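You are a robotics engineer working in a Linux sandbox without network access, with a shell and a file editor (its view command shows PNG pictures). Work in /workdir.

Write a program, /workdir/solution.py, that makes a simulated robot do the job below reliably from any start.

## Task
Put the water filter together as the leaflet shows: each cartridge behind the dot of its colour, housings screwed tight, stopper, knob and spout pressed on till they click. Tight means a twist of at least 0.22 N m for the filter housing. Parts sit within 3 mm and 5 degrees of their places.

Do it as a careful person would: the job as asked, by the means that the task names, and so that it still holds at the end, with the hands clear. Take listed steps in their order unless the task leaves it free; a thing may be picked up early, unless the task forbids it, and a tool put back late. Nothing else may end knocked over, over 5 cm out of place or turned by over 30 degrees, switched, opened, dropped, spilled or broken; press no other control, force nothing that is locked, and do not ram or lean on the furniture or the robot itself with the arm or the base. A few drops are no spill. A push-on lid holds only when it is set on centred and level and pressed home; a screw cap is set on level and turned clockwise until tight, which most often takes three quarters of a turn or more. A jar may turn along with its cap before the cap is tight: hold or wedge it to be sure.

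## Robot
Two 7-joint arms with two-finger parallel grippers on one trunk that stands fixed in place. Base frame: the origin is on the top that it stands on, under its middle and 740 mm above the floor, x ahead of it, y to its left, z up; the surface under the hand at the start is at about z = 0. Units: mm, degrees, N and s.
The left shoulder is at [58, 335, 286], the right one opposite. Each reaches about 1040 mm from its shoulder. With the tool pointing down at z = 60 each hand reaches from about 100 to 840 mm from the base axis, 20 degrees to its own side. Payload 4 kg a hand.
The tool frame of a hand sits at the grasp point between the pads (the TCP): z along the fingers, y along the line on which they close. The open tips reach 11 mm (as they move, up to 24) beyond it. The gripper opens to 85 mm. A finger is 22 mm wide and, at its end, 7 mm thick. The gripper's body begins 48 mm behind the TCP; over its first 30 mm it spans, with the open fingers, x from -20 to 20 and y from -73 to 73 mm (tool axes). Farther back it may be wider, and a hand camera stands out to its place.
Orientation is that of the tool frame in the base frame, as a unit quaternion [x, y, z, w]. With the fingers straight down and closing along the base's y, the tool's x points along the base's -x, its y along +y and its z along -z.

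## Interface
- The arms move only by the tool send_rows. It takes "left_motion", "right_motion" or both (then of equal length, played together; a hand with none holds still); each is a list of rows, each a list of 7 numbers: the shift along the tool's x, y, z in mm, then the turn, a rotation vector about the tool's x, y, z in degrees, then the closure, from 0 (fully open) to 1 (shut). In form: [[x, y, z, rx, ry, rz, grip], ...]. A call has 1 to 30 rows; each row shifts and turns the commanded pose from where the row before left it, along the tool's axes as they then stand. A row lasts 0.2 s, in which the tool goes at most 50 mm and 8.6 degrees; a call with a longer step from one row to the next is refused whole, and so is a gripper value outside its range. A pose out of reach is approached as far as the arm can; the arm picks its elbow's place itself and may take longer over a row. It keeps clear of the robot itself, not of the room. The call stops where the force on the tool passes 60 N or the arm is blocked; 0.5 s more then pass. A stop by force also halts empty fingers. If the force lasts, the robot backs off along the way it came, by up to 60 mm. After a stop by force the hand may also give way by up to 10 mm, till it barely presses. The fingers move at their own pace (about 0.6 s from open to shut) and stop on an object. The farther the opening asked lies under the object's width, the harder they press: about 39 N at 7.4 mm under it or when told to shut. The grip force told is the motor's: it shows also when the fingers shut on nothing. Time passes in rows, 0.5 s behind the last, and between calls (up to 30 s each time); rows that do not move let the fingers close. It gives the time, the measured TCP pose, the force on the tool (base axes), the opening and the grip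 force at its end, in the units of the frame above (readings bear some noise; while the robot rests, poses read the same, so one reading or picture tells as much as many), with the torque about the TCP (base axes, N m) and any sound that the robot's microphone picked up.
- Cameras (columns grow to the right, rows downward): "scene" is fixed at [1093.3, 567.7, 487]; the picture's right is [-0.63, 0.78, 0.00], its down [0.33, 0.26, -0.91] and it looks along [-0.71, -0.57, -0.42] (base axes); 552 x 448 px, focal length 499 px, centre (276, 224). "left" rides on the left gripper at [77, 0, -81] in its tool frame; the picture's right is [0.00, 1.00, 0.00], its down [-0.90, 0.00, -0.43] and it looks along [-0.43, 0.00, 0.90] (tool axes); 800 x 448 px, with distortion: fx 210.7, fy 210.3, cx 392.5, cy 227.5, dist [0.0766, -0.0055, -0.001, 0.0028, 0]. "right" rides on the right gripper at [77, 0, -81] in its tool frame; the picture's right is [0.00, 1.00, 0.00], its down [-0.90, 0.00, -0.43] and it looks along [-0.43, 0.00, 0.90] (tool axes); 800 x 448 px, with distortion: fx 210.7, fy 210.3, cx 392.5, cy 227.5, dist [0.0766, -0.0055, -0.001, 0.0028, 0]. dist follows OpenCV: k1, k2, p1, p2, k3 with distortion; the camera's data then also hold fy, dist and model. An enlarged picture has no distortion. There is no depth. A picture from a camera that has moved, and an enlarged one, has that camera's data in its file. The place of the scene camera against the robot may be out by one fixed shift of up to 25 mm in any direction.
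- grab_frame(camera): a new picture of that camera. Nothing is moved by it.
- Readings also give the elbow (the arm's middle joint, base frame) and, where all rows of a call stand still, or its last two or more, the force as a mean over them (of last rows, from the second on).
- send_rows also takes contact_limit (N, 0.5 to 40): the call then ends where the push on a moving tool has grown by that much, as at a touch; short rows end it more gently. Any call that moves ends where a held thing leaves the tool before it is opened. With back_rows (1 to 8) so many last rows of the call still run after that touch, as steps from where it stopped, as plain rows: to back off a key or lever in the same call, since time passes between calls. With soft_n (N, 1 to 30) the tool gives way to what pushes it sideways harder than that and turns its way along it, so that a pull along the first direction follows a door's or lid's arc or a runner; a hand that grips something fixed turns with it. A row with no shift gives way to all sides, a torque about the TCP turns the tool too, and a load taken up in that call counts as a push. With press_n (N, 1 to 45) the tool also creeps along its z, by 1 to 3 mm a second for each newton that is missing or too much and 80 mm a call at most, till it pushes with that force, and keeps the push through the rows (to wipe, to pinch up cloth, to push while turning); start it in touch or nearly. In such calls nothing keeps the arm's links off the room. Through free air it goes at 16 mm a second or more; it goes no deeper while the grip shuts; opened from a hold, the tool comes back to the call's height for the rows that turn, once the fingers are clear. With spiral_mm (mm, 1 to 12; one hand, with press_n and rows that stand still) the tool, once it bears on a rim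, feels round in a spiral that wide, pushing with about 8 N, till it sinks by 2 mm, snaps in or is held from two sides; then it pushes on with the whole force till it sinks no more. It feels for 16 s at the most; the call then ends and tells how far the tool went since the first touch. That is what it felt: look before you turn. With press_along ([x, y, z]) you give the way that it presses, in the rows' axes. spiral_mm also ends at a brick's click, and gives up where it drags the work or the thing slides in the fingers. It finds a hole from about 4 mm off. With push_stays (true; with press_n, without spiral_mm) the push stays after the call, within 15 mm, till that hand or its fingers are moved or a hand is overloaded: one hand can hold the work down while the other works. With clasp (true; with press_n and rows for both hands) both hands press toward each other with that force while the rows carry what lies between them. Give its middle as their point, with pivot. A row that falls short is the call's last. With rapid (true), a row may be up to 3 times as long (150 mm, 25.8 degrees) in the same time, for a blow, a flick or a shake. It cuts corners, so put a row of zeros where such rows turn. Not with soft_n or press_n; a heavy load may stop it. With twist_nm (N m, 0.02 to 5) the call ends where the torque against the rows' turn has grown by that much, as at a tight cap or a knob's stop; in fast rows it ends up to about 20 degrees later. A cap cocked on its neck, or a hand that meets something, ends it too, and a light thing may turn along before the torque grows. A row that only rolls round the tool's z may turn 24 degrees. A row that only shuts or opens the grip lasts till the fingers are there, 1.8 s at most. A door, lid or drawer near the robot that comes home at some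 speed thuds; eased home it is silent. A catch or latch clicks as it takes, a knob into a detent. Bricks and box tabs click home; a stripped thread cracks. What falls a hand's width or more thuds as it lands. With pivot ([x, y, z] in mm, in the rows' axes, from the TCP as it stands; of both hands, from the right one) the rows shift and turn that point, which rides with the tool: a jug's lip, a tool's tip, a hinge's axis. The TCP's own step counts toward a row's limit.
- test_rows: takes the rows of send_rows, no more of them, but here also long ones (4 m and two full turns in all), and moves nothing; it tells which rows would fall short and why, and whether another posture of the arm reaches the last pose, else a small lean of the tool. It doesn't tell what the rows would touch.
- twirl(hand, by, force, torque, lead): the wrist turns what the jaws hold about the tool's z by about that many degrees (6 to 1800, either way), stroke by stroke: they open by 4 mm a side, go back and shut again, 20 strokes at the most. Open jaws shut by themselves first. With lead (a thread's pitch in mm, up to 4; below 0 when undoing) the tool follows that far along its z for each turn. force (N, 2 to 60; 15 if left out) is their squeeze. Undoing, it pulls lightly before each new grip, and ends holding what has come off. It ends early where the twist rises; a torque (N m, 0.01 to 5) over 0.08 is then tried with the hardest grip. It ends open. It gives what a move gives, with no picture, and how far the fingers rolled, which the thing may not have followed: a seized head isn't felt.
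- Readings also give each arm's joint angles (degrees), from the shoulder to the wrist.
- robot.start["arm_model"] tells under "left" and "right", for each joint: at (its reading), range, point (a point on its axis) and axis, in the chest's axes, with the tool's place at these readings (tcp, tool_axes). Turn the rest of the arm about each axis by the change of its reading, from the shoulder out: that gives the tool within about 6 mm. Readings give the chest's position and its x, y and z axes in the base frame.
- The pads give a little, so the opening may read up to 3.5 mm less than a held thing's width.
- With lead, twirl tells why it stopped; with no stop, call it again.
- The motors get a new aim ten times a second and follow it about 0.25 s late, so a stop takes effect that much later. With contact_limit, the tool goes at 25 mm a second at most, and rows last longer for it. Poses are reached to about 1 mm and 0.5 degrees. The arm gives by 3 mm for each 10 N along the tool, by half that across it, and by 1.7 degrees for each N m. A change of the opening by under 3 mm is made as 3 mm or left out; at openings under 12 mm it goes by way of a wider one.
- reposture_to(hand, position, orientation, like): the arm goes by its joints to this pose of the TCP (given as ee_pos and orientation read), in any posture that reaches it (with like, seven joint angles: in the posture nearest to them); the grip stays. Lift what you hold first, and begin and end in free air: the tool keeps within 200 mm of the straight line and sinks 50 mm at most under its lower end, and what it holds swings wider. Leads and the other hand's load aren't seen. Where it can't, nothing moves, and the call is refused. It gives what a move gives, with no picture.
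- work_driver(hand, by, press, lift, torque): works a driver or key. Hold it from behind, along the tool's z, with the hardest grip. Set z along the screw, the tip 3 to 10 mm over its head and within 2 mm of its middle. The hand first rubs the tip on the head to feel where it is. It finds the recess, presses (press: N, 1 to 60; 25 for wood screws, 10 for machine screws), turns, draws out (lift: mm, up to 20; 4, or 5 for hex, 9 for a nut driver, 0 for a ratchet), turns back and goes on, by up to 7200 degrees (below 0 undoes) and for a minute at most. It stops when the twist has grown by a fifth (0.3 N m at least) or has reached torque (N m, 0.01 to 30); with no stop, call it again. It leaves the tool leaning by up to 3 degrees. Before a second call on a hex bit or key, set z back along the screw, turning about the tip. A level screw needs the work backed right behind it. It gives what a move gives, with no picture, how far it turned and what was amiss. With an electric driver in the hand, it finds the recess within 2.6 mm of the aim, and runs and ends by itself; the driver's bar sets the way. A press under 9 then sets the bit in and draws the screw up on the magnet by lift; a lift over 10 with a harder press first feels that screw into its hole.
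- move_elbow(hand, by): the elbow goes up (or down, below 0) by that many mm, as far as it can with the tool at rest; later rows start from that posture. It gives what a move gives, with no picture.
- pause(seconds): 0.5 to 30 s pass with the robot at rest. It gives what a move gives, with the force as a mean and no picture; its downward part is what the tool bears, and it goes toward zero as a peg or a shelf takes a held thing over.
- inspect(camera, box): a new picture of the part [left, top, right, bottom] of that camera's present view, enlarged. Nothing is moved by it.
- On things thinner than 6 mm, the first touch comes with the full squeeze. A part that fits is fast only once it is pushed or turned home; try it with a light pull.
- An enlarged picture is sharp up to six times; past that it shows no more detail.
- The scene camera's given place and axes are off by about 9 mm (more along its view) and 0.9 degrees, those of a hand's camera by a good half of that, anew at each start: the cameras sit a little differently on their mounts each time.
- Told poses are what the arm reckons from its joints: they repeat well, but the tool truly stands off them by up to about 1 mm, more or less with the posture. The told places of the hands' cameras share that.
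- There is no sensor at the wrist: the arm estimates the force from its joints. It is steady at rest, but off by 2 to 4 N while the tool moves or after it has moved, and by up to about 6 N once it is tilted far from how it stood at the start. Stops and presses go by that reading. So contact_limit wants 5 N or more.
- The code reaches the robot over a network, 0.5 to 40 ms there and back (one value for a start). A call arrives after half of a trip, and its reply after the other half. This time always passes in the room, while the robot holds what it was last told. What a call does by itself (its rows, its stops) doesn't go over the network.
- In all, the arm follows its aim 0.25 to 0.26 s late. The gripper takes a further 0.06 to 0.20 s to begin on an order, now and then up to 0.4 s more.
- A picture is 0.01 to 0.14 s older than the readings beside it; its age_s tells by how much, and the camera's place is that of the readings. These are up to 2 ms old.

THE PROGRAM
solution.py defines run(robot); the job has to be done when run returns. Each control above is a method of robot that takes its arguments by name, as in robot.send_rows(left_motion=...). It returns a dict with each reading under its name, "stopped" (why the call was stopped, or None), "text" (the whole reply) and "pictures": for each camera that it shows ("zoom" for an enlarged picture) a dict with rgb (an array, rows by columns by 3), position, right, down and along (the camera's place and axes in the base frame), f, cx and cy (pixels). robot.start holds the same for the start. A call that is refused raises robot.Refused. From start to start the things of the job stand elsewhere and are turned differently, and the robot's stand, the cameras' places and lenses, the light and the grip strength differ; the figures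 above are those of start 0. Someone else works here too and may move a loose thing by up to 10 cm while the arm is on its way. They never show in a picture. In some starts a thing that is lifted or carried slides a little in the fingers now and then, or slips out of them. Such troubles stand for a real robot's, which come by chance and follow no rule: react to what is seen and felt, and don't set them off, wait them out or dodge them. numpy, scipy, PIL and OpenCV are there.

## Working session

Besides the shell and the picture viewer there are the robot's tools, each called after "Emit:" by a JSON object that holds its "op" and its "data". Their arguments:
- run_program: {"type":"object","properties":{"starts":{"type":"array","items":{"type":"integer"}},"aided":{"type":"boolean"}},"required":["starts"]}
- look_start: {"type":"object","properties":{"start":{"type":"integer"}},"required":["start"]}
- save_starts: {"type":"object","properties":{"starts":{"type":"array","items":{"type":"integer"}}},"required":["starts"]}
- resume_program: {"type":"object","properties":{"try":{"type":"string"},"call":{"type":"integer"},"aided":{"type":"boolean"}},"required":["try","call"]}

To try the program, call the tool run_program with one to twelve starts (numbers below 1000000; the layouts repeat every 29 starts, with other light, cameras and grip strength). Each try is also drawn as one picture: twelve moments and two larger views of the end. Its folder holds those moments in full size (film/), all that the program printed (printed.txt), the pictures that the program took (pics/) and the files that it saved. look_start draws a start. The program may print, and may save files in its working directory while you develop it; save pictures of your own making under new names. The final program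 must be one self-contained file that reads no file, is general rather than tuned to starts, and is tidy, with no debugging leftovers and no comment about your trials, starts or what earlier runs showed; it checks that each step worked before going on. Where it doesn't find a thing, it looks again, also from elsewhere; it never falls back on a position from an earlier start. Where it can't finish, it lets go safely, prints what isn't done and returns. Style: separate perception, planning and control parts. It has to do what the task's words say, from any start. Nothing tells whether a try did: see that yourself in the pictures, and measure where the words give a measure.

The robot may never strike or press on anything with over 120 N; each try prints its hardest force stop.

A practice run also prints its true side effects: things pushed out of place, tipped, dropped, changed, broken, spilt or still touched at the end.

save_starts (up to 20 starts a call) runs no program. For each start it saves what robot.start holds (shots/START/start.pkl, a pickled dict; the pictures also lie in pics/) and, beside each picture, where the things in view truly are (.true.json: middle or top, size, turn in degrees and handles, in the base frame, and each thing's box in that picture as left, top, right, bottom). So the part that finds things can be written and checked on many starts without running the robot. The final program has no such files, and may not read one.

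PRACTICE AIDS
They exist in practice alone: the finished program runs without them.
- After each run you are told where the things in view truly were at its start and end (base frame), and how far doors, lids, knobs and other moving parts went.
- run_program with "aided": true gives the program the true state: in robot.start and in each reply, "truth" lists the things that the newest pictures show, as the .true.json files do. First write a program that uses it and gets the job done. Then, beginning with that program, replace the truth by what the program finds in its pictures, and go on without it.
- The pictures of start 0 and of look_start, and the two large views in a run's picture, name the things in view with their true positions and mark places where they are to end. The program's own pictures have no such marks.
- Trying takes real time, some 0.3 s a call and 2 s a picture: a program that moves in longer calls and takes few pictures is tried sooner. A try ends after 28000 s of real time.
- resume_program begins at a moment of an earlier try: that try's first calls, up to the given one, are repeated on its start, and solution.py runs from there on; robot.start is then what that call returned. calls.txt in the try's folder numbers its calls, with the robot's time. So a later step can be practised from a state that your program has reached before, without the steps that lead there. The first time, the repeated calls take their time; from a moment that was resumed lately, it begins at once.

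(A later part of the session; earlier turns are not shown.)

```bash
cd /workdir && cat src/40_control.py src/41_looking.py
```

```text
# ======================================================================
# Control: the robot's arms, grippers and cameras
# ======================================================================

class Trouble(Exception):
    """A step did not go as planned."""


class Hopeless(Exception):
    """The job cannot be finished."""


class Rig:
    """Thin layer over the robot's calls that keeps its latest readings."""

    def __init__(self, robot):
        self.robot, self.state, self.clicks = robot, robot.start, 0
        chest = Pose(self.state["chest position"], np.array(self.state["chest axes"]).T)
        self.arms = {hand: Arm(self.state["arm_model"][hand], chest) for hand in HANDS}
        self.closure = {hand: 0.0 for hand in HANDS}
        self.calibrations = {hand: Calibration(self.arms[hand]) for hand in HANDS}
        shots = {hand: self.shot(hand, self.state["pictures"][hand]) for hand in HANDS}
        self.lenses = {hand: self.calibrations[hand].view(shots[hand]) for hand in HANDS}
        self.mounts = {hand: shots[hand].tool.inv() @ shots[hand].camera for hand in HANDS}

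    def call(self, name, **arguments):
        """Makes a call that moves; tells why it stopped, if it did."""
        try:
            self.state = getattr(self.robot, name)(**arguments)
        except self.robot.Refused as refusal:
            raise Trouble(f"the robot refused {name}: {refusal}") from refusal
        self.clicks += any(sound in str(self.state.get("heard")) for sound in ("snap", "click"))
        return self.state["stopped"]

    def told_pose(self, hand):
        return Pose(self.state[hand + "_ee_pos"], Rotation.from_quat(self.state[hand + "_orientation"]).as_matrix())

    def pose(self, hand):
        return self.calibrations[hand].correction(self.joints()[hand]) @ self.told_pose(hand)

    def joints(self):
        return {hand: np.array(self.state[hand + "_joint angles"], float) for hand in HANDS}

    def width(self, hand):
        return float(np.clip(self.state[hand + "_gripper_width"], 0, FULL_OPENING))

    def rows(self, hand, steps, **options):
        """Plays steps of six numbers in the tool frame, keeping the grip."""
        rows = [[*map(float, step), self.closure[hand]] for step in steps]
        for first in range(0, len(rows), 30):
            if self.call("send_rows", **{hand + "_motion": rows[first:first + 30]}, **options):
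                return self.state["stopped"]
        return None

    def line(self, hand, target, stride=30.0, **options):
        """Straight move of the tool, at most `stride` mm a row."""
        start = self.pose(hand)
        distance, angle = start.gap(target)
        count = int(max(1, np.ceil(distance / stride), np.ceil(angle / 6)))
        poses = [start.toward(target, i / count) for i in range(count + 1)]
        steps = [a.inv() @ b for a, b in zip(poses, poses[1:])]
        return self.rows(hand, [[*step.p, *rotvec(step.R)] for step in steps], **options)

    def roll(self, hand, degrees):
        count = int(np.ceil(abs(degrees) / 20))
        return self.rows(hand, [[0, 0, 0, 0, 0, degrees / count]] * count) if count else None

    def rest(self, hand, count=1, **options):
        return self.rows(hand, [np.zeros(6)] * count, **options)

    def push(self, hand, force, **options):
        """Presses straight down with a force."""
        return self.rest(hand, 3, press_n=force, press_along=(-self.pose(hand).R[2]).tolist(), **options)

    def set_opening(self, hand, opening):
        self.closure[hand] = float(np.clip(1 - opening / FULL_OPENING, 0, 1))
        return self.rest(hand)

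    def twirl(self, hand, **arguments):
        stopped = self.call("twirl", hand=hand, **arguments)
        self.closure[hand] = 1 - self.width(hand) / FULL_OPENING
        return stopped

    def swing(self, hand, goal):
        """Move by the joints to a posture, in pieces that the robot plays without detours."""
        arm, now = self.arms[hand], self.joints()[hand]
        path = arm.forward(np.linspace(now, goal, 11))[2]
        bows = np.linalg.norm(path - np.linspace(path[0], path[-1], 11), axis=1).max()
        if bows < 120 and path[:, 2].min() > path[[0, -1], 2].min() - 30:
            pose = arm.pose(goal)
            try:
                return self.call("reposture_to", hand=hand, position=pose.p.tolist(),
                                 orientation=Rotation.from_matrix(pose.R).as_quat().tolist(), like=goal.tolist())
            except Trouble:
                if np.abs(goal - now).max() < 12:
                    raise
        return self.swing(hand, (now + goal) / 2) or self.swing(hand, goal)

    def camera(self, hand, tool):
        return tool @ self.mounts[hand] @ self.calibrations[hand].offset

    def shot(self, hand, picture):
        return Shot(picture, hand, self.told_pose(hand), self.joints()[hand], self.width(hand))

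    def wide_shot(self, hand):
        return self.shot(hand, self.robot.grab_frame(camera=hand)["pictures"][hand])

    def close_shot(self, hand, points, margin):
        """Enlarged picture that holds the points and a margin about them."""
        lens, around = self.lenses[hand], points[:, None] + margin * np.vstack([np.eye(3), -np.eye(3)])
        pixels = lens.project(around.reshape(-1, 3), self.camera(hand, self.pose(hand)))
        low, high = np.maximum(pixels.min(0), 0), np.minimum(pixels.max(0), lens.size)
        if (high - low).min() < 12:
            return self.wide_shot(hand)
        box = [int(v) for v in (*low, *high)]
        return self.shot(hand, self.robot.inspect(camera=hand, box=box)["pictures"]["zoom"])

    def wide_view(self, hand):
        return self.calibrations[hand].view(self.wide_shot(hand))

    def close_view(self, hand, points, margin=12.0):
        return self.calibrations[hand].view(self.close_shot(hand, points, margin))


# ======================================================================
# Control: moving about and looking
# ======================================================================

class Scout:
    """Moves one arm at a time through free air, the other parked, and keeps the scene up to date."""

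    def __init__(self, robot):
        self.rig, self.scene, self.hand, self.unseen = Rig(robot), None, None, []

    @property
    def tool(self):
        return self.rig.pose(self.hand)

    def planner(self, hand=None, without=None):
        """A planner for a hand, with the other one where it will be while this one works."""
        hand, joints, solids = hand or self.hand, self.rig.joints(), self.scene.solids(without) + self.unseen
        if hand != self.hand:
            joints[self.hand] = Planner(self.rig.arms, joints, self.hand, solids).parking()
        return Planner(self.rig.arms, joints, hand, solids)

    def travel(self, posture, spheres=None, without=None):
        spheres = hand_spheres(self.rig.width(self.hand)) if spheres is None else spheres
        for _ in range(4):
            route = self.planner(without=without).route(posture, spheres, patience=6)
            if route is None:
                break
            for waypoint in route:
                stopped = self.rig.swing(self.hand, waypoint)
                if stopped:
                    raise Trouble(stopped)
                if waypoint is not route[-1] and np.abs(self.rig.joints()[self.hand] - waypoint).max() > 8:
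                    break
            else:
                return
        raise Trouble(f"no clear way for the {self.hand} arm")

    def park(self):
        self.travel(self.planner().parking())

    def use(self, hand):
        if hand != self.hand:
            self.park()
            self.hand = hand

    def viewpoints(self, hand, point, distance, used_yaws=(), apart=120, pitches=(0, 20, -15)):
        """Tool poses from which a hand's camera looks at a point, turned well away from some yaws."""
        focus = self.rig.mounts[hand].apply(EZ * distance)
        turns = [tool_down(yaw, pitch) for yaw in range(0, 360, 20) for pitch in pitches
                 if all(abs((yaw - used + 180) % 360 - 180) >= apart for used in used_yaws)]
        tools = [Pose(point - R @ focus, R) for R in turns]
        return [tool for tool in tools if tool.p[2] > 170]

    def go_look(self, tools):
        """Takes the hand, opened, to the easiest of some poses; tells whether it got there."""
        found = tools and self.planner().best_view(tools)
        if not found:
            return False
        try:
            self.travel(found[0], hand_spheres(FULL_OPENING))
        except Trouble as trouble:
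            print("Could not look from there:", trouble)
            return False
        self.rig.set_opening(self.hand, FULL_OPENING)
        return True

    def vantages(self, point, distance, count):
        """Takes a camera to look at a point from `count` sides, the other hand's where need be; yields the hand."""
        yaws = []
        for hand in (self.hand, other_hand(self.hand)):
            while len(yaws) < count:
                tools = self.viewpoints(hand, point, distance, yaws) or self.viewpoints(hand, point, distance + 50, yaws)
                if not tools or not self.planner(hand).best_view(tools):
                    break
                self.use(hand)
                if not self.go_look(tools):
                    break
                yaws.append(heading(-self.tool.R[:, 0]))
                yield hand

    def look_at(self, point, distance, count):
        return [self.rig.wide_view(hand) for hand in self.vantages(point, distance, count)]

    def find_base(self):
        """Finds the base roughly, lifting the hands for a wider view if need be."""
        base = find_base(list(self.rig.lenses.values()))
        for _ in range(2):
            if base is None:
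                for hand in HANDS:
                    self.rig.line(hand, self.rig.pose(hand).shifted([-30, 0, 70]), contact_limit=15)
                base = find_base([self.rig.wide_view(hand) for hand in HANDS])
        if base is None:
            raise Trouble("the filter's base is nowhere to be seen")
        return base

    def look_about(self):
        """Takes close shots of the base's marks from all sides and wide shots of the table; returns both lists."""
        base, rig, hand, close, wide, yaws = self.scene.base, self.rig, self.hand, [], [], []
        marks = np.array([[*mark, DECK] for mark, _ in MARKS])
        rims = base.apply(marks[:, None] + circle(15, 4))

        def shows_marks(tool):
            return replace(rig.lenses[hand], pose=rig.camera(hand, tool)).sees(rims).all(1).sum() >= 4

        for x, distance, pitch in (0, 390, 0), (0, 390, 0), (-60, 280, 20), (60, 300, -15), (30, 270, 0), (-30, 320, 25):
            for apart in (120, 55, 25, 0):
                tools = self.viewpoints(hand, base.apply([x, -40, DECK]), distance, yaws, apart, [pitch])
                if self.go_look([tool for tool in tools if shows_marks(tool)]):
                    yaws.append(heading(-self.tool.R[:, 0]))
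                    close.append(rig.close_shot(hand, base.apply(marks), 65))
                    wide += [rig.wide_shot(hand)] if distance > 350 else []
                    break
        for x in (-300, 300):
            if self.go_look(self.viewpoints(hand, base.apply([x, -60, 0]), 400)):
                wide.append(rig.wide_shot(hand))
        return close, wide

    def calibrate(self):
        """Measures the base's pose and the errors of arms and cameras; returns wide views of the table."""
        rig, scene, close, wide = self.rig, self.scene, [], []
        for hand in HANDS:
            self.use(hand)
            for shots, more in zip((close, wide), self.look_about()):
                shots += more
        for search in (True, True, False):
            scene.base, rig.calibrations, seen = adjust(close, scene.base, rig.calibrations, search)
        if min(seen.values()) < 10:
            raise Trouble("the base's marks are not to be made out")
        for hand, calibration in rig.calibrations.items():
            calibration.gains = white_balance([calibration.view(shot) for shot in wide if shot.hand == hand], scene.base)
        return [rig.calibrations[shot.hand].view(shot) for shot in wide]

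    def get_to_know(self):
        """Finds the base and all things; returns the colours of the dots."""
        scene = self.scene = Scene(self.find_base())
        self.unseen = [Solid(scene.base @ Pose([50, 250, 135]), (320, 170, 135)), Solid(Pose(EZ * 70), (2000, 2000, 70))]
        self.hand = "right"
        views = self.calibrate()
        scene.survey(views)
        if not all(thing.pose for thing in scene.things):
            scene.survey(views + self.look_everywhere())
        self.unseen = [] if scene.of_kind(LEAFLET)[0].pose else self.unseen[:1]
        return read_dots(views, scene.base)

    def look_everywhere(self):
        return [view for x, y in ((-330, 0), (-200, -200), (0, 0), (120, -200), (330, -30))
                for view in self.look_at(self.scene.base.apply([x, y, 0]), 350, 1)]

    def sightings(self, thing, near):
        """Yields what close looks make of each place where a lost part may be, first about a point, then anywhere."""
        scene, views = self.scene, []
        for area in (scene.around(near, 179), TABLE_AREA):
            views += self.look_everywhere() if area is TABLE_AREA else self.look_at(near * [1, 1, 0], 340, 2)
            scene.review(views)
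            for rivals in scene.guesses(thing, views, area)[:3] if views else []:
                points = np.vstack([rival.pose.apply(thing.kind.hull) for rival in rivals[:4]])
                close = [self.rig.close_view(hand, points) for hand in self.vantages(rivals[0].middle, 290, 2)]
                if close:
                    yield identify(rivals, close, scene.solids())

    def seek(self, thing, near):
        """Finds a part that is not where it was."""
        best, merit = None, 0.75 * PRESENT
        for _ in range(3):
            for sighting in self.sightings(thing, near):
                if sighting.quality > PRESENT + 0.05 and self.scene.merit(thing, sighting) > merit:
                    best, merit = sighting, self.scene.merit(thing, sighting)
                if merit > GOOD:
                    break
            if best:
                thing.pose, thing.examined = best.pose, True
                return
            self.use(other_hand(self.hand))
        raise Hopeless(f"a {thing.kind.name} is nowhere to be seen")

    def study(self, thing, views=()):
        """Refits a resting thing in a new close picture, along with earlier ones; returns it, or None if it's gone."""
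        kind, hiders = thing.kind, self.scene.solids(thing)
        view = self.rig.close_view(self.hand, thing.pose.apply(kind.hull))
        pose, quality = fit_closely(kind, [view], thing.pose, *freedom(kind, thing.pose, 2.5), hiders)
        if quality < (PRESENT if views or thing.examined else GOOD):
            return None
        if views and np.linalg.norm(pose.apply(kind.middle) - thing.middle) < 4:
            pose, _ = fit_closely(kind, [*views, view], pose, *freedom(kind, pose, 2.0), hiders)
        thing.pose = pose
        return view

    def sits_home(self, thing, seat, least):
        """Whether a new picture shows a thing at its final place on a seat."""
        kind = thing.kind
        view = self.rig.close_view(self.hand, seat.home.apply(kind.hull))
        pose, quality = fit_closely(kind, [view], seat.home, [0.6, 0.6, 3, 1, 1, 0 if kind.round else 3], np.eye(3),
                                    self.scene.solids(thing))
        distance, angle = seat.home.gap(pose)
        return quality > least and distance < 3.5 and angle < 4.5
```

```bash
cd /workdir && cat src/42_handling.py src/50_job.py
```

```text
# ======================================================================
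# Control: picking, placing and fastening
# ======================================================================

TOUCH = 8.0                             # N, ends a guarded move
PRESS_FORCES = (18, 24, 30, 37, 45)     # N, tried in turn till a part clicks
TIGHT = 0.45                            # N m, twice what a housing needs
THREAD_PITCH = 3.0


@dataclass
class Hold:
    """A thing in the hand: its pose in the tool frame, and where it was taken from."""
    thing: Thing
    grip: Grip
    pose: Pose
    source: Pose


class Fitter(Scout):
    """Handles the parts."""

    def __init__(self, robot):
        super().__init__(robot)
        self.hold, self.last_seen = None, {}

    def move(self, target, stride=30.0, **options):
        stopped = self.rig.line(self.hand, target, stride, **options)
        self.check_hold()
        if stopped and "contact_limit" not in options:
            raise Trouble(stopped)
        return stopped

    def lose(self, thing, point, why):
        thing.pose, thing.examined, self.last_seen[thing] = None, False, point
        raise Trouble(f"the {thing.kind.name} {why}")

    def check_hold(self):
        hold = self.hold
        if hold and self.rig.width(self.hand) < max(hold.grip.width - 8, 3):
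            self.hold = None
            self.lose(hold.thing, self.tool.p, "slipped out of the fingers")

    def back_off(self):
        """Takes the empty hand into free air, and well up where a lost part may be near it."""
        tool, spheres, planner = self.tool, hand_spheres(self.rig.width(self.hand)), self.planner()
        unsure = tool.p[2] < 210 and not all(thing.pose for thing in self.last_seen)
        if unsure or planner.hand_clearance([tool], spheres)[0] < FREE_AIR:
            way = planner.way_out(tool, spheres, [-tool.z, EZ], 70 if unsure else 30)
            self.move(tool.shifted(way[0] if way else -70 * tool.z), 5, contact_limit=20)

    def reach_for(self, thing, pick):
        """Brings the open fingers about a thing, looking from afar and from near."""
        rig, hand, grip = self.rig, self.hand, pick.grip
        thing.pose = pick.source
        rig.set_opening(hand, grip.opening)
        self.travel(pick.posture)
        rig.rest(hand)
        if self.scene.review([rig.wide_view(hand)], thing):
            raise Trouble("something has been moved")
        views = [self.confirm(thing, [], 7)]
        aim = thing.pose @ grip.pose
        self.move(aim.shifted(pick.approach))
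        for back in (24, 8, 0):
            if self.move(aim.backed(back), 4, contact_limit=TOUCH) and self.tool.gap(aim)[0] > 2.5:
                self.lose(thing, thing.middle, "was met by the fingers too early")
        self.confirm(thing, views, 4)
        aim = thing.pose @ grip.pose
        if self.tool.gap(aim)[0] > 1.5:
            self.move(aim, 2, contact_limit=TOUCH)

    def confirm(self, thing, views, tolerance):
        """Takes a close look at a thing that is about to be gripped, and returns that view."""
        before = thing.middle
        view = self.study(thing, views)
        if view is None:
            self.lose(thing, before, "is not where it was")
        if np.linalg.norm(thing.middle - before) > tolerance:
            raise Trouble(f"the {thing.kind.name} is a little off where it was")
        return view

    def straddle(self, ring, grip):
        """Brings the fingertips well down about a ring's thin wall, edging it over a gap if there is one near."""
        shove = plan_shove(self.planner(without=ring), ring.pose, grip)
        self.move((ring.pose @ grip.pose).backed(-1.6), 1.5)
        self.rig.set_opening(self.hand, RING_OPENING)
        if shove is not None and shove.any():
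            ring.pose = ring.pose.shifted(shove)
            self.move(self.tool.shifted(shove), 2)
        self.move((ring.pose @ grip.pose).backed(-RING_SINK), 1, contact_limit=6)

    def take(self, thing, pick):
        rig, hand, grip = self.rig, self.hand, pick.grip
        self.reach_for(thing, pick)
        if thing.kind is RING:
            self.straddle(thing, grip)
        rig.set_opening(hand, 0)
        rig.rest(hand)
        if abs(rig.width(hand) - grip.width + 0.5) > 3.5:
            rig.set_opening(hand, grip.opening)
            self.lose(thing, thing.middle, "is not between the fingers as it should be")
        residual = (self.tool.inv() @ thing.pose @ grip.pose).p * [1, 0, 1]
        self.hold = Hold(thing, grip, grip.pose.inv().shifted(residual), thing.pose)
        if thing.origin is None:
            thing.origin = thing.middle

    def lift(self, pick):
        """Lifts the held thing clear; tells whether it came, which a part that is fast does not."""
        start = self.tool
        if self.move(start.shifted(unit(pick.lift) * 14), 1.5, contact_limit=TOUCH):
            self.move(start)
            return False
        self.move(start.shifted(pick.lift), 20)
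        return True

    def study_hold(self, freely):
        """Measures how the held thing lies in the hand: whether it has slid down or, `freely`, in any way."""
        hold, tool, kind = self.hold, self.tool, self.hold.thing.kind
        prior, across = tool @ hold.pose, tool.R[:, 1]
        view = self.rig.close_view(self.hand, prior.apply(kind.hull), 16)
        axes = np.c_[unit(np.cross(across, prior.z)), across, prior.z]
        if kind is RING:
            spreads = [[1.0, 1.0, 0.15, 0.2, 0.2, 0], [2.0, 2.0, 1.0, 3.0, 5.0, 0]]
        else:
            spreads = [[0.12, 0.12, slide, 0.08, 0.08, 0.08] for slide in (1.5, 6)] + [[2.5, 0.3, 4, 0.4, 3, 0.5]]
        best, least = prior, PRESENT
        for spread in spreads if freely else spreads[:-1]:
            pose, quality = fit_closely(kind, [view], prior, spread, axes)
            if quality > least:
                best, least = pose, quality + 0.05
        hold.pose = tool.inv() @ best

    def carry(self, targets):
        """Brings the held thing over the easiest of the targets."""
        hold, kind = self.hold, self.hold.thing.kind
        planner = self.planner(without=hold.thing)
        placement = plan_placement(planner, self.scene.thing_solids(hold.thing), kind, hold.grip, targets, planner.now)
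        if placement is None:
            raise Trouble(f"no way to set the {kind.name} down there")
        try:
            self.travel(placement.posture, laden(kind, hold.pose, hold.grip.width), hold.thing)
        finally:
            self.check_hold()
        self.move((placement.target @ hold.pose.inv()).shifted(placement.hover))
        return placement

    def lower(self, placement, first_touch, tolerance):
        """Lowers the held thing till it bears on something, feeling for the opening if it stops on a rim.

        `first_touch` tells how far above its target it may first meet anything, `tolerance` how far it may stay.
        """
        hold, kind, rig = self.hold, self.hold.thing.kind, self.rig
        for attempt in range(3):
            self.study_hold(freely=attempt > 0)
            aim = placement.target @ hold.pose.inv()

            def height():
                return self.tool.p[2] - aim.p[2]

            self.move(aim.shifted(placement.hover))
            stages = [first_touch + 20, first_touch + 6] + ([18, 8] if first_touch > 30 else [])
            stages += [max(0, -hold.pose.local(EZ * fingertip(0))[2]) if kind is RING else -5]
            for stage in stages:
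                if self.move(aim.raised(min(stage, placement.hover[2])), 2 if stage is stages[-1] else 5,
                             contact_limit=TOUCH):
                    break
            if first_touch > 5 and 1.5 < height() < 20:
                rig.push(self.hand, 10, soft_n=3)
            if first_touch > 5 and tolerance < height() < 20:
                rig.push(self.hand, 10, spiral_mm=5)
            self.check_hold()
            if height() < tolerance:
                return
            self.move(self.tool.raised(placement.hover[2] - height()), 15)
        raise Trouble(f"the {kind.name} does not go down into its place")

    def let_go(self, pose, retreat):
        """Releases the held thing, which is at a pose, and draws back."""
        hold, self.hold = self.hold, None
        hold.thing.pose = pose
        if self.rig.width(self.hand) < hold.grip.release - 3:
            self.rig.set_opening(self.hand, hold.grip.release)
        start = self.tool
        self.move(start.shifted(unit(retreat) * 12), 4)
        self.move(start.shifted(retreat), 20)

    def set_down(self, targets):
        placement = self.carry(targets)
        self.lower(placement, 0, 8 if abs(placement.target.z[2]) > 0.9 else 30)
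        self.let_go(placement.target, placement.retreat)

    def nudge(self, thing, shifts):
        """Pushes a thing that cannot be gripped where it lies by one of the shifts; it then has to be looked for."""
        plans = ((hand, plan_push(self.planner(hand, thing), thing, shifts)) for hand in (self.hand, other_hand(self.hand)))
        hand, plan = next(((hand, plan) for hand, plan in plans if plan), (None, None))
        if not plan:
            self.lose(thing, thing.middle, "can be neither gripped nor pushed")
        posture, start, stroke = plan
        self.use(hand)
        self.rig.set_opening(hand, 0)
        self.travel(posture)
        if not (self.move(start.raised(12), 5, contact_limit=TOUCH) or self.move(start, 2, contact_limit=TOUCH)):
            self.move(start.shifted(stroke), 2, contact_limit=TOUCH)
            self.move(self.tool.shifted(-3 * unit(stroke)), 2)
        self.lose(thing, thing.middle + stroke, "had to be pushed")

    def press_home(self):
        """Pushes down ever harder; tells whether something clicked."""
        before = self.rig.clicks
        for force in PRESS_FORCES:
            self.rig.push(self.hand, force, soft_n=3)
            if self.rig.clicks > before:
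                return True
        return False

    def press_from_above(self, thing, seat):
        """Presses a loose part home with the shut fingertips; tells whether it clicked."""
        top = seat.loose.apply(EZ * (thing.kind.hull[:, 2].max() + fingertip(0)))
        planner = self.planner(without=thing)
        tools = [Pose(top, R) for R in [tool_down(yaw) for yaw in range(0, 360, 15)]]
        options = [(planner.posture([tool.raised(50), tool]), tool) for tool, room
                   in zip(tools, planner.hand_clearance(tools, hand_spheres(0))) if room > 8]
        options = [(*found, tool) for found, tool in options if found]
        if not options:
            raise Trouble(f"no way to press on the {thing.kind.name}")
        _, posture, tool = min(options, key=lambda option: option[0])
        self.rig.set_opening(self.hand, 0)
        self.travel(posture)
        self.move(tool.raised(10), 20)
        before = self.rig.clicks
        self.move(tool.raised(-4), 2, contact_limit=TOUCH)
        clicked = self.rig.clicks > before or self.press_home()
        self.move(tool.raised(70), 15)
        self.rig.set_opening(self.hand, FULL_OPENING)
        return clicked

    def screw_tight(self):
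        """Turns the held housing till the twist is high enough; tells whether it got there."""
        rig, hand = self.rig, self.hand
        for by in (1000, 400):
            stopped = rig.twirl(hand, by=by, force=40, torque=TIGHT, lead=THREAD_PITCH)
            if stopped:
                break
        roll = rig.joints()[hand][6]
        rig.roll(hand, (roll.clip(-140, 140) - roll) * rig.arms[hand].signs[6])
        return "torque" in str(stopped)

    def put_away(self):
        """Sets whatever the hand holds down safely and takes the hand into free air."""
        if self.hold:
            hold, scene = self.hold, self.scene
            way = self.planner(without=hold.thing).way_out(
                self.tool, laden(hold.thing.kind, hold.pose, hold.grip.width), [EZ], 0)
            self.move(self.tool.shifted(way[0] if way else EZ * 100), 3, contact_limit=15)
            spots = [Pose(spot) @ resting(hold.thing.kind, hold.source.R) for spot in spare_spots(scene, hold.thing, self.tool.p)]
            for targets in [[hold.source]] + [[pose.turned(turn(EZ, yaw), pose.p) for yaw in range(0, 360, 30)]
                                              for pose in spots]:
                try:
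                    if self.hold:
                        self.set_down(targets)
                except Trouble as trouble:
                    print("Could not put it there:", trouble)
        if self.hold:
            self.move(self.tool.raised(-self.tool.p[2]), 3, contact_limit=TOUCH)
            self.let_go(self.tool @ self.hold.pose, -70 * self.tool.z)
        self.back_off()


# ======================================================================
# The job
# ======================================================================

ATTEMPTS = 24
ARM_CHANGE, SETBACK = 9.0, 12.0     # what a plan costs more with the other arm, and with a grip that has failed
FASTENED = (KNOB, STOPPER, HOUSING, SPOUT)


class Assembler(Fitter):
    """Fills the base's seats in the leaflet's order."""

    def __init__(self, robot):
        super().__init__(robot)
        self.steps, self.setbacks, self.trying = [], Counter(), None

    def plan(self, thing, options, goals):
        def surcharge(hand, grip):
            return ARM_CHANGE * (hand != self.hand) + SETBACK * self.setbacks[thing, hand, grip]

        planners = {hand: self.planner(hand, thing) for hand in (self.hand, other_hand(self.hand))}
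        return plan_transfer(planners, surcharge, self.scene.thing_solids(thing), thing, options, goals)

    def plan_mounting(self, thing, seat):
        """A transfer to the seat; a housing is taken by its top, the spout from above or else by its collar."""
        options = GRIPS[thing.kind]
        if thing.kind is SPOUT:
            by_collar = [grip for grip in options if grip.width > 15]
            return (self.plan(thing, [grip for grip in options if grip.upright], [[seat.loose]])
                    or not seat.holds(thing) and self.plan(thing, by_collar, [[seat.loose], spins(seat.loose)]))
        if thing.kind is HOUSING:
            options = [grip for grip in options if grip.pose.z[2] < -0.85]
        return self.plan(thing, options, [spins(seat.loose)])

    def plan_regrip(self, thing, seat):
        """A transfer to a spare spot, if possible to a pose from which the thing can then be brought to its seat."""
        def handy(targets):
            present, thing.pose = thing.pose, targets[0]
            onward = self.plan_mounting(thing, seat)
            thing.pose = present
            return onward

        spots = spare_spots(self.scene, thing, thing.middle * [1, 1, 0])
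        upright = [spins(Pose(spot)) for spot in spots if thing.kind not in (STOPPER, SPOUT)]
        flat = laid_flat(thing, spots, seat.attempts)
        choices = chain([list(filter(handy, upright))], ([way] for way in filter(handy, flat)), [upright, flat])
        return next(filter(None, (self.plan(thing, GRIPS[thing.kind], goals) for goals in choices if goals)), None)

    def advance(self, seat):
        """Takes a step toward filling a seat: finds a lost part, tightens one, brings one, or lays one handier."""
        things = [thing for thing in self.scene.of_kind(seat.kind) if not thing.mounted]
        for thing in things:
            if not thing.pose:
                self.seek(thing, self.last_seen.get(thing, self.scene.base.p))
                return self.audit()
        things.sort(key=lambda thing: np.linalg.norm(thing.middle - seat.home.apply(thing.kind.middle))
                    + 1000 * (abs(thing.pose.z[2]) < 0.9 and thing.kind is not RING))
        if seat.kind is HOUSING and seat.holds(things[0]):
            return self.tighten(things[0], seat)
        if seat.kind not in FASTENED and seat.holds(things[0]):
            return seat.fill(things[0])
        off_centre = (seat.home.p - things[0].middle) * [1, 1, 0]
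        if seat.kind is RING and np.linalg.norm(off_centre) < 19:
            return self.nudge(things[0], [off_centre + unit(off_centre)])
        for thing in things:
            plan = self.plan_mounting(thing, seat)
            if plan:
                return self.mount(thing, seat, *plan)
        for thing in things:
            plan = self.plan_regrip(thing, seat)
            if plan:
                return self.regrip(thing, *plan)
        thing = things[0]
        spots = spare_spots(self.scene, thing, thing.middle * [1, 1, 0])
        toward_spots = [40 * unit((spot - thing.middle) * [1, 1, 0]) for spot in spots]
        return self.nudge(thing, roomier_shifts(self.scene.solids(thing)[1:], thing) + toward_spots)

    def seize(self, thing, hand, pick):
        self.trying = thing, hand, pick.grip
        self.use(hand)
        self.take(thing, pick)

    def regrip(self, thing, hand, pick, targets):
        self.seize(thing, hand, pick)
        if not self.lift(pick):
            self.let_go(thing.pose, pick.approach)
            raise Trouble(f"the {thing.kind.name} is caught on something")
        self.set_down(targets)
        thing.pose = thing.pose.raised(-thing.pose.apply(thing.kind.hull)[:, 2].min())

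    def mount(self, thing, seat, hand, pick, targets):
        """Brings a thing to its seat and fastens it, unless that takes another grip."""
        kind, seated = thing.kind, seat.holds(thing)
        self.seize(thing, hand, pick)
        if not self.lift(pick):
            self.let_go(thing.pose, pick.approach)
            if not seated:
                raise Trouble(f"the {kind.name} is caught on something")
            return self.approve(thing, seat, True)
        placement, clicks = self.carry(targets), self.rig.clicks
        self.lower(placement, seat.mouth.p[2] - seat.loose.p[2], 8 if kind is RING else 3.2)
        fast = self.rig.clicks > clicks
        if kind in (HOUSING, SPOUT) and not pick.grip.upright:
            return self.let_go(placement.target, placement.retreat)
        if kind is HOUSING:
            fast = self.screw_tight()
        elif kind is SPOUT:
            fast = fast or self.press_home()
        self.let_go(placement.target, placement.retreat)
        if kind in (KNOB, STOPPER):
            fast = fast or self.press_from_above(thing, seat)
        return self.approve(thing, seat, fast)

    def tighten(self, thing, seat):
        """Grips a housing that stands on its seat from above and screws it down."""
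        plan = self.plan(thing, [grip for grip in GRIPS[HOUSING] if grip.upright], None)
        if not plan:
            raise Trouble("no way to turn the housing")
        hand, pick, _ = plan
        self.seize(thing, hand, pick)
        fast = self.screw_tight()
        self.let_go(thing.pose, pick.approach)
        self.approve(thing, seat, fast)

    def approve(self, thing, seat, fast):
        """Counts a seat as filled if the part is seen in its place and, where it has to be, is fast."""
        if not self.sits_home(thing, seat, PRESENT if thing.kind in FASTENED else GOOD):
            self.lose(thing, seat.home.p, "does not sit in its place")
        if not fast and thing.kind in FASTENED:
            raise Trouble(f"the {thing.kind.name} is not fast yet")
        seat.fill(thing)

    def audit(self):
        """Checks that the rings and cartridges, which are not fastened, still sit where nothing covers them yet."""
        seats = [seat for step, covers in zip(self.steps[1:3], self.steps[2:4]) for seat, cover in zip(step, covers)
                 if seat.part and not cover.part]
        if seats and self.go_look(self.viewpoints(self.hand, self.scene.base.apply([-25, 15, DECK]), 330)):
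            view = self.rig.wide_view(self.hand)
            for seat in seats:
                if self.scene.in_sight(view, seat.part) and not self.sits_home(seat.part, seat, PRESENT):
                    print(f"The {seat.name} has left its place.")
                    self.last_seen[seat.part] = seat.home.p
                    seat.part.pose, seat.part.mounted, seat.part = None, False, None

    def open_seats(self):
        """The empty seats of the first step that has any."""
        return next(filter(None, ([seat for seat in step if not seat.part] for step in self.steps)), [])

    def next_seat(self):
        """An open seat on which a loose part waits, else the one that has been tried least."""
        def taken(seat):
            return any(thing.pose and seat.holds(thing) for thing in self.scene.of_kind(seat.kind))

        return min(self.open_seats(), key=lambda seat: seat.attempts - 3 * taken(seat))

    def assemble(self):
        dots = self.get_to_know()
        self.steps = leaflet_steps(self.scene.base, dots)
        self.fill_seats()

    def fill_seats(self):
        while self.open_seats():
            step, seat, self.trying = self.open_seats(), self.next_seat(), None
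            if seat.attempts >= ATTEMPTS:
                raise Hopeless(f"gave up on the {seat.name}")
            seat.attempts += 1
            try:
                self.advance(seat)
            except Trouble as trouble:
                print(f"{seat.name}: {trouble}")
                self.setbacks[self.trying] += 1
                self.put_away()
            if all(other.part for other in step):
                self.audit()

    def leave(self):
        """Lets go of everything and takes the hands clear."""
        if self.hand:
            self.put_away()
            self.park()


def run(robot):
    assembler = Assembler(robot)
    for stage in (assembler.assemble, assembler.leave):
        try:
            stage()
        except Exception as trouble:
            print("Stopped:", trouble)
    undone = [seat.name for step in assembler.steps for seat in step if not seat.part]
    if not assembler.steps:
        print("Not done: nothing is mounted.")
    else:
        print("Not done: " + ", ".join(undone) + "." if undone else "The filter is put together.")
```

```bash
cd /workdir && cat src/31_world.py src/32_grips.py
```

```text
# ======================================================================
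# Planning: obstacles, postures and routes
# ======================================================================

FREE_AIR = 24.0


class Planner:
    """Finds clear postures and routes for one arm among solids, the other arm standing still."""

    def __init__(self, arms, joints, hand, solids):
        self.arm, self.now, self.solids = arms[hand], joints[hand], solids
        other = other_hand(hand)
        points, _, tcp, R = (v[0] for v in arms[other].forward(joints[other][None]))
        self.robot = [rod(arm.shoulder * [1, 1, 0], arm.shoulder + 55 * EZ, 56) for arm in arms.values()]
        self.stranger = [self.robot[HANDS.index(other)], rod(points[1], points[3], 66), rod(points[3], points[5], 62),
                         Solid(Pose(points[3]), (62, 62, 62)), Solid(Pose(points[5]), (55, 55, 55)),
                         Solid(Pose(tcp, R) @ Pose([28, 0, -140]), (80, 76, 166))]

    def hand_clearance(self, poses, spheres):
        """Room around the hand, and what it holds, at each tool pose."""
        centres = np.stack([pose.apply(spheres[:, :3]) for pose in poses])
        return np.minimum(clearance(self.solids, centres, spheres[:, 3]),
                          clearance(self.robot + self.stranger, centres, spheres[:, 3]) - 12)

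    def link_clearance(self, q):
        """Room around the arm's links, less what their rough shapes may be off by."""
        points, _, tcp, R = self.arm.forward(q)
        shoulder, elbow, wrist = points[:, 1], points[:, 3], points[:, 5]
        flange = tcp - 200 * R[..., 2]
        centres = np.stack([shoulder + s * (elbow - shoulder) for s in (0.3, 0.45, 0.6, 0.75, 0.88, 1)]
                           + [elbow + s * (wrist - elbow) for s in (0.2, 0.4, 0.6, 0.8, 1)]
                           + [wrist + s * (flange - wrist) for s in (0.5, 1)], 1)
        radii = np.array([52, 50, 50, 52, 58, 64, 56, 50, 46, 48, 56, 50, 46], float)
        least = clearance(self.solids + self.stranger, centres, radii)
        return np.minimum(least, clearance(self.robot, centres[:, 8:], radii[8:])) - 10

    def clearance(self, q, spheres):
        _, _, tcp, R = self.arm.forward(q)
        centres = tcp[:, None] + spheres[:, :3] @ R.transpose(0, 2, 1)
        return np.minimum.reduce([self.link_clearance(q) + 12, clearance(self.solids, centres, spheres[:, 3]),
                                  clearance(self.robot + self.stranger, centres, spheres[:, 3]) - 12])

    def effort(self, q, since):
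        """About the seconds it takes to go from one posture to others."""
        change = np.abs(q - since)
        return change[..., :6].max(-1) / 20 + change[..., 6] / 100

    def posture(self, poses, since=None, margin=6.0):
        """Best (cost, posture) at the first pose from which straight moves lead through the rest."""
        q = self.arm.postures(poses[0])
        if not len(q):
            return None
        since = self.now if since is None else since
        near, error = self.arm.settle(since[None], poses[0].p, poses[0].R, rounds=12)
        q = np.vstack([q, near[error < 1]])
        path, fine = q[:, None], np.ones(len(q), bool)
        for start, end in zip(poses, poses[1:]):
            more, keeps_up = self.arm.follow(path[:, -1], start, end)
            path, fine = np.concatenate([path, more], 1), fine & keeps_up
        limits = self.arm.margin(path).min(1)
        fine &= limits > margin
        if not fine.any():
            return None
        path, limits = path[fine], limits[fine]
        room = self.link_clearance(path.reshape(-1, 7)).reshape(path.shape[:2]).min(1)
        elbow = self.arm.forward(path[:, 0])[0][:, 3, 2]
        cost = (self.effort(path[:, 0], since) + np.maximum(25 - limits, 0) / 3 + np.maximum(35 - room, 0) / 4
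                + (710 - elbow) / 60 + np.maximum(15 - np.abs(path[..., 5]).min(1), 0) / 3)
        cost[room < 4] = np.inf
        best = cost.argmin()
        return (cost[best], path[best, 0]) if np.isfinite(cost[best]) else None

    def sweep(self, a, b):
        """Postures along a move by the joints, close enough to test for collisions."""
        change = np.abs(b - a)
        steps = int(max(change[:4].max() / 1.2, change[4:6].max() / 2.5, change[6] / 8)) + 2
        return np.linspace(a, b, steps)

    def waypoints(self, ends):
        """Postures that tend to lie on the way between two: lifted, drawn back, or folded high over the shoulder."""
        nodes = []
        for q in ends:
            pose = self.arm.pose(q)
            outward = unit(pose.p * [1, 1, 0])
            nodes += [q, np.array([q[0], 12, 0, 75, 0, 93, q[6]]), np.array([q[0], 12, 0, 15, 0, 85, q[6]])]
            for shift in (EZ * 50, EZ * 110, EZ * 160, EZ * 220, -pose.z * 70, (outward + EZ) * 90):
                path, keeps_up = self.arm.follow(q[None], pose, pose.shifted(shift))
                nodes += list(path[keeps_up, -1])
        return np.array([[*q[:6], roll] for q in nodes for roll in ends[:, 6]])

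    def reachable(self, q, start):
        """Which postures the robot would take when asked: not at a limit, not with the tool staying where it is."""
        stays = np.linalg.norm(self.arm.forward(q)[2] - self.arm.pose(start).p, axis=1) < 15
        return (self.arm.margin(q) > 4) & ~(stays & (np.abs(q - start)[:, :6].max(1) > 8))

    def route(self, goal, spheres, start=None, patience=1):
        """Postures that lead to the goal by clear joint moves, or None; `patience` scales how long it is sought."""
        ends = np.array([self.now if start is None else start, goal])
        least = self.clearance(ends, spheres).min() - 2
        for need in sorted({min(22.0, least), min(11.0, least)}, reverse=True):
            chance, nodes, blocked, passed = np.random.default_rng(0), ends, set(), set()
            for spread in (0, *(15, 40) * (patience if need <= 11 else 1), None):
                path = self.search(nodes, spheres, need, blocked, passed)
                if path:
                    return path
                if spread is not None:
                    fresh = chance.normal(chance.choice(nodes, 50), spread) if spread else self.waypoints(ends)
                    clear = self.reachable(fresh, ends[0]) & (self.clearance(fresh, spheres) >= need)
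                    nodes = np.vstack([nodes, fresh[clear]])
        return None

    def search(self, nodes, spheres, need, blocked, passed):
        """Shortest way from node 0 to node 1, low if the hand is laden; moves are tested once they lie on it."""
        cost = self.effort(nodes[:, None], nodes) + 0.8
        if len(spheres) > len(hand_spheres(0)):
            cost += self.arm.forward(nodes)[2][:, 2].clip(200) / 60 - 3
        for edge in blocked:
            cost[edge] = cost[edge[::-1]] = np.inf
        for _ in range(80):
            _, before = dijkstra(cost, indices=0, return_predecessors=True)
            if before[1] < 0:
                return None
            way = [1]
            while way[0] != 0:
                way.insert(0, before[way[0]])
            for edge in zip(way, way[1:]):
                if edge not in passed:
                    sweep = self.sweep(*nodes[list(edge)])
                    if any(self.clearance(part, spheres).min() < need for part in (sweep[::6], sweep)):
                        blocked.add(edge)
                        cost[edge] = cost[edge[::-1]] = np.inf
                        break
                    passed.add(edge)
            else:
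                return list(nodes[way[1:]])
        return None

    def way_out(self, tool, spheres, directions, least):
        """A straight move into free air, as (shift, least room on the way), or None."""
        steps, least = np.r_[0, 7, 14, 21, np.arange(30, 261, 10)], max(least, 1)
        for direction in directions:
            room = self.hand_clearance([tool.shifted(direction * step) for step in steps], spheres)
            free = np.flatnonzero((room > np.clip(room.max() - 3, FREE_AIR / 2, FREE_AIR)) & (steps >= least))
            if len(free) and room[1:free[0] + 1].min() > min(room[0], 1.5) - 0.5:
                return direction * steps[free[0]], room[1:free[0] + 1].min()
        return None

    def best_view(self, tools):
        """The tool pose in free air that is easiest to take, as (posture, pose), or None."""
        room = self.hand_clearance(tools, hand_spheres(FULL_OPENING))
        options = [(self.posture([tool]), tool) for tool, clear in zip(tools, room > FREE_AIR) if clear]
        options = [(found[0] + angle_between(tool.z, -EZ) / 10, found[1], tool) for found, tool in options if found]
        return min(options, key=lambda option: option[0])[1:] if options else None

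    def parking(self):
        """A posture that holds the hand high over its own shoulder, out of the other arm's way."""
        q = np.array([[swing, -25, 0, 50, 0, 105, roll] for swing in (0, 10, -10)
                      for roll in (self.now[6].clip(-150, 150), 0, 90, -90, 150)], float)
        return q[self.clearance(q, hand_spheres(FULL_OPENING)).clip(max=20).argmax()]


# ======================================================================
# Planning: grips, picks and placements
# ======================================================================

@dataclass(eq=False)
class Grip:
    """A way to hold a part: the tool's pose in the part's frame, the part's width there and the opening around it."""
    pose: Pose
    width: float
    opening: float
    cost: float

    @property
    def upright(self):
        return self.pose.z[2] < -0.999

    @property
    def release(self):
        """The opening that lets the part go; a finger inside a ring has little room."""
        return self.width + (5 if self.width < 9 else 9)


def grips(height, width, depth, pitches=(0,), yaws=(0,), cost=0.0, aside=0.0):
    """Grips about a point on a part's axis, with the fingertips `depth` beyond it."""
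    return [Grip(Pose(EZ * height, tool_down(yaw, pitch)) @ Pose([0, aside, depth - fingertip(width)]),
                 width, width + slack, cost + extra + abs(pitch) / 12 + (pitch < 0))
            for pitch, yaw, (slack, extra) in product(pitches, yaws, ((16, 0), (9, 6), (5.5, 25)))]


def side_grips(height, width, depth, pitches, cost):
    """Grips across a cylinder; one that reaches far round it holds best."""
    return grips(height, width, depth, pitches, cost=cost) + grips(height, width, 0.65 * depth, pitches, cost=cost + 14)


def arch_grips():
    """Grips across the bend of the spout's tube, for a spout that lies too close to something for any other."""
    bends = [Pose([ARCH_RADIUS, 0, ARCH_HEIGHT], turn(EY, angle)) @ Pose(-20.1 * EX) for angle in (54, 90, 126)]
    return [replace(grip, pose=bend @ grip.pose) for bend in bends
            for grip in grips(0, 13.3, 3, (90,), (60, 75, 90, 105, 120, 240, 255, 270, 285, 300), cost=24)]


def usable(kind, options):
    """The grips, cheapest first, by which the open hand comes in without touching the part."""
    def room(grip):
        spheres = hand_spheres(grip.opening)
        centres = np.stack([grip.pose.backed(by).apply(spheres[:, :3]) for by in range(0, 80, 8)])
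        return clearance(kind.solids, centres, spheres[:, 3]).min()

    return sorted((grip for grip in options if room(grip) > 2), key=lambda grip: grip.cost)


GRIPS = {kind: usable(kind, options) for kind, options in {
    KNOB: grips(13, 29, 7) + grips(13, 29, 3, (45, 60, -45, 75), cost=5) + grips(8, 29, 3, (135, -135), cost=9),
    STOPPER: grips(21, 17.5, 6) + grips(23, 17.5, 4, (60, 75, -60, 50), cost=5) + grips(17, 17.5, 4, (135, -135), cost=9),
    RING: [grip for aside in (24.3, -24.3) for grip in grips(2, 8, 0.4, aside=aside)],
    **{kind: grips(72, 35.5, 10, (0, 15, -15, 30, -30, 45, -45)) + side_grips(60, 35.5, 12, (45, 60, -45, -60, 75), 3)
       for kind in CARTRIDGES.values()},
    HOUSING: grips(100, 52.6, 16) + grips(117, 33, 6, cost=7) + grips(119, 33, 4, (15, -15, 30, -30), cost=14)
    + side_grips(82, 52.6, 20, (60, 50, -50, -60, 75, 40, -40, 90), 5)
    + side_grips(55, 52.6, 20, (60, -50, -60, 75, 90), 9) + side_grips(40, 52.6, 20, (130, -130), 12),
    SPOUT: grips(88, 10, 10) + grips(88, 10, 10, yaws=(180,), cost=8)
    + grips(32, 21, 4, (60, 75, -60, 50), range(0, 360, 15), cost=5)
    + grips(62, 9.2, 5, (60, 75, 90), range(0, 360, 15), cost=16) + arch_grips(),
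}.items()}


@dataclass
class Pick:
    """From `posture` the hand comes in against `approach` to the part at `source` and leaves by `lift`."""
    cost: float
    grip: Grip
    source: Pose
    posture: np.ndarray
    approach: np.ndarray
    lift: np.ndarray

    def lifted(self, arm):
        """The posture in which the pick ends."""
        tool = self.source @ self.grip.pose
        return arm.follow(self.posture[None], tool.shifted(self.approach), tool.shifted(self.lift))[0][0, -1]


@dataclass
class Placement:
    """From `posture` the hand comes down against `hover` till the part is at `target` and leaves by `retreat`."""
    cost: float
    target: Pose
    posture: np.ndarray
    hover: np.ndarray
    retreat: np.ndarray


def spins(pose):
    """A pose turned about its own z all the way round, beginning with its x in an upright plane."""
    up = pose.R[2]
    first = heading(up) if abs(up[2]) < 0.9 else 0.0
    return [pose @ flat_pose(0, 0, first + yaw) for yaw in range(0, 360, 15)]


def lookalikes(kind, pose):
    """All poses in which a part fills the same room."""
    poses = [pose] + [pose @ Pose(2 * kind.middle, turn(EX, 180))] * kind.reversible
    return [spun for pose in poses for spun in spins(pose)] if kind.round else poses


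def laid_flat(thing, spots, seed):
    """A random few ways to lay a part just over spots of the table without turning it over, each a list of poses."""
    kind, rests = thing.kind, fallen(thing.kind, 2.5)
    ways = [lookalikes(kind, Pose(spot) @ rest)[::12] for spot in spots for rest in rests
            if abs(rest.z[2] - rests[0].z[2]) < 0.01 and (kind.round or rest.R[2] @ thing.pose.R[2] > -0.5)]
    return [ways[i] for i in np.random.default_rng(seed).permutation(len(ways))[:20]]


def laden(kind, held, width):
    """Spheres of the hand together with a part at a pose in the tool frame."""
    return np.vstack([hand_spheres(width), np.c_[held.apply(kind.skin), np.zeros(len(kind.skin))]])


LIFTS = unit(np.vstack([EZ, circle(0.4, 6) + EZ, circle(1.3, 8) + EZ, circle(4, 8) + EZ]))


def crowding(room):
    return 2.5 * max(0.0, 6.5 - room)


def fitting(planner, tools, openings):
    """Which tool poses leave room for the hand at each of the openings."""
    return np.all([planner.hand_clearance(tools, hand_spheres(opening)) > 0.3 for opening in openings], 0)


# A ring's wall is best pinched with the fingertips past its underside: how far they sink, and how wide they are open.
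RING_SINK, RING_OPENING = 6.5, 13.0


def plan_shove(planner, ring, grip):
    """The least shift of a ring's pose toward the gripped side that leaves a gap for the fingertips under it, or None."""
    tool = (ring @ grip.pose).backed(-RING_SINK)
    shoves = np.arange(0, 10.1)[:, None] * unit(ring.R @ (grip.pose.p * [1, 1, 0]))
    tools, spheres = [tool.shifted(shove) for shove in shoves], hand_spheres(RING_OPENING)
    tips = spheres[spheres[:, 2] > fingertip(RING_OPENING) - 5]
    clear = (planner.hand_clearance(tools, tips) > 3.2) & (planner.hand_clearance(tools, spheres) > 0.3)
    return shoves[clear.argmax()] if clear.any() else None


def plan_pick(planner, thing, grip, lifting=True):
    """The easiest way to take a thing by a grip, or None; the planner must not know the thing."""
    sources = lookalikes(thing.kind, thing.pose)
    tools = [source @ grip.pose for source in sources]
    loaded, picks = laden(thing.kind, grip.pose.inv(), grip.width), []
    for source, tool, fits in zip(sources, tools, fitting(planner, tools, (grip.opening, grip.width))):
        if not fits or tool.z[2] > -0.5:
            continue
        way_in = planner.way_out(tool, hand_spheres(grip.opening), [-tool.z], 70)
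        way_up = way_in and (planner.way_out(tool, loaded, LIFTS, 40) if lifting else (EZ, np.inf))
        found = way_up and planner.posture([tool.shifted(way_in[0]), tool, tool.shifted(way_up[0])])
        if found:
            cost = grip.cost + found[0] + crowding(way_in[1]) + angle_between(way_up[0], EZ) / 4
            if thing.kind is RING:
                shove = plan_shove(planner, source, grip)
                cost += 20 if shove is None else np.linalg.norm(shove) / 2
            picks.append(Pick(cost, grip, source, found[1], way_in[0], way_up[0]))
    return min(picks, key=lambda pick: pick.cost, default=None)


def plan_placement(planner, neighbours, kind, grip, targets, since):
    """The easiest way to set a part held by a grip down at one of the targets, or None."""
    tools = [target @ grip.pose for target in targets]
    loaded, placements = laden(kind, grip.pose.inv(), grip.width), []
    for target, tool, fits in zip(targets, tools, fitting(planner, tools, (grip.release, grip.width))):
        if not fits or clearance(neighbours, target.apply(kind.skin), 0.0) < -1:
            continue
        steps = np.arange(40, 261, 10)
        free = planner.hand_clearance([tool.raised(step) for step in steps], loaded) > FREE_AIR
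        way_down = free.any() and planner.way_out(tool, hand_spheres(grip.width), [EZ], steps[free.argmax()])
        way_back = way_down and planner.way_out(tool, hand_spheres(grip.release), [-tool.z], 70)
        found = way_back and planner.posture([tool.shifted(way_down[0]), tool, tool.shifted(way_back[0])], since)
        if found:
            cost = found[0] + crowding(min(way_down[1], way_back[1]))
            placements.append(Placement(cost, target, found[1], way_down[0], way_back[0]))
    return min(placements, key=lambda placement: placement.cost, default=None)


def roomier_shifts(solids, thing):
    """The level shifts by which a thing slides past the solids to more room, the best first."""
    shifts = circle(1, 16)[:, None] * np.arange(0, 46, 1.5)[:, None]
    gaps = clearance(solids, (thing.pose.apply(thing.kind.skin) + shifts[:, :, None])[..., None, :], 0.0, 35.0)
    free = np.minimum.accumulate(gaps.min(2), 1) > min(gaps[0, 0].min(), 0) - 1
    gain = (gaps.mean(2) - gaps[0, 0].mean()) * free
    return [shifts[i, gain[i].argmax()] for i in np.argsort(-gain.max(1)) if gain[i].max() > 0.2]


def plan_push(planner, thing, shifts):
    """A way to push a thing by one of the shifts with shut fingertips, as (posture, first tool pose, stroke), or None."""
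    heights, spheres = thing.pose.apply(thing.kind.skin)[:, 2], hand_spheres(0)

    def gaps(tools):
        return clearance(thing.solids, np.stack([tool.apply(spheres[:, :3]) for tool in tools]), spheres[:, 3])

    for shift in shifts:
        for height, yaw in product(np.arange(heights.min() + 1, heights.max() - 2, 3), range(0, 360, 90)):
            centred = Pose([*thing.middle[:2], height + fingertip(0)], tool_down(heading(shift) + yaw))
            line = [centred.shifted(step * unit(shift)) for step in range(-110, 20, 1)]
            near = gaps(line) < 0
            start, stroke = line[near.argmax() - 4], shift + 4 * unit(shift)
            way = [start.raised(by) for by in (90, 60, 40, 20, 10)] + [start.shifted(stroke * i / 5) for i in range(6)]
            way += [way[-1].raised(by) for by in (20, 50, 90)]
            if near.any() and gaps(way[:6]).min() > 1 and planner.hand_clearance(way, spheres).min() > 0.8:
                found = planner.posture(way)
                if found:
                    return found[1], start, stroke
    return None


def plan_transfer(planners, surcharge, neighbours, thing, options, goals):
    """The easiest (hand, pick, targets) that brings a thing to a goal, or None.

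    `planners` holds a planner for each hand, and `surcharge` rates a hand with a grip. `goals` are lists of
    target poses, the best first; with None in their place the thing is only gripped where it is.
    """
    def work_out(hand, grip):
        """Yields (cost, None) before each slow step, so that the most promising way is always pursued first."""
        planner, extra = planners[hand], surcharge(hand, grip)
        yield extra + grip.cost + 6, None
        pick = plan_pick(planner, thing, grip, goals is not None)
        if not pick:
            return
        for rank, targets in enumerate([None] if goals is None else goals):
            cost = extra + pick.cost + 3 * rank
            yield cost + 3, None
            placement = targets and plan_placement(planner, neighbours, thing.kind, grip, targets, pick.posture)
            if targets and not placement:
                continue
            cost += placement.cost if placement else 3
            yield cost, None
            if not planner.route(pick.posture, hand_spheres(grip.opening)):
                return
            if not placement or planner.route(placement.posture, laden(thing.kind, grip.pose.inv(), grip.width),
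                                              pick.lifted(planner.arm)):
                yield cost, (hand, pick, targets)

    ways = heapq.merge(*(work_out(hand, grip) for grip, hand in product(options, planners)), key=lambda way: way[0])
    return next((plan for _, plan in ways if plan), None)


def spare_spots(scene, thing, near):
    """A few bare places on the table, with room around them, where a thing can wait; those near a point first."""
    points = scene.base.apply([[x, y, 0] for x in range(-440, 441, 30) for y in range(-290, 91, 30)])
    room = clearance(scene.solids(thing)[1:], (points[:, None] + EZ * np.array([[10], [60], [110]])), 0.0, 140.0)
    spots = []
    for i in np.argsort(np.linalg.norm(points - near, axis=1) - 3 * room):
        if (len(spots) < 5 and room[i] > 62 and all(np.linalg.norm(points[i] - spot) > 85 for spot in spots)
                and scene.is_bare(points[i], 45)):
            spots.append(points[i])
    return spots


@dataclass(eq=False)
class Seat:
    """A place on the base, with the part that is mounted there once it is."""
    name: str
    kind: Kind
    foot: Pose
    part: Thing = None
    attempts: int = 0

    def __post_init__(self):
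        self.mouth, self.loose, self.home = (self.foot.raised(level) for level in LEVELS[self.kind])

    def fill(self, thing):
        thing.pose, thing.mounted, self.part = self.home, True, thing

    def holds(self, thing):
        """Whether a thing is on this seat, fastened or not; a ring that still sits aslant goes down under the housing."""
        offset = self.home.local(thing.middle) - thing.kind.middle
        upright = abs(thing.pose.z[2]) if thing.kind.reversible else thing.pose.z[2]
        sideways, height, slant = (2.5, 7.5, 0.95) if thing.kind is RING else (4, 9, 0.99)
        return np.hypot(*offset[:2]) < sideways and abs(offset[2]) < height and upright > slant


def leaflet_steps(base, dots):
    """The seats in the leaflet's order; those of one step may be filled in any order."""
    def seat(name, kind, place):
        return Seat(name, kind, base @ Pose([*place, 0]))

    bosses = list(zip(dots, BOSSES))
    return [[seat("knob", KNOB, TAP_STEM), seat("stopper", STOPPER, DRAIN_HOLE)],
            [seat(f"ring behind the {dot} dot", RING, boss) for dot, boss in bosses],
            [seat(f"{dot} cartridge", CARTRIDGES[dot], boss) for dot, boss in bosses],
            [seat(f"housing behind the {dot} dot", HOUSING, boss) for dot, boss in bosses],
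            [seat("spout", SPOUT, SPOUT_HOLE)]]
```

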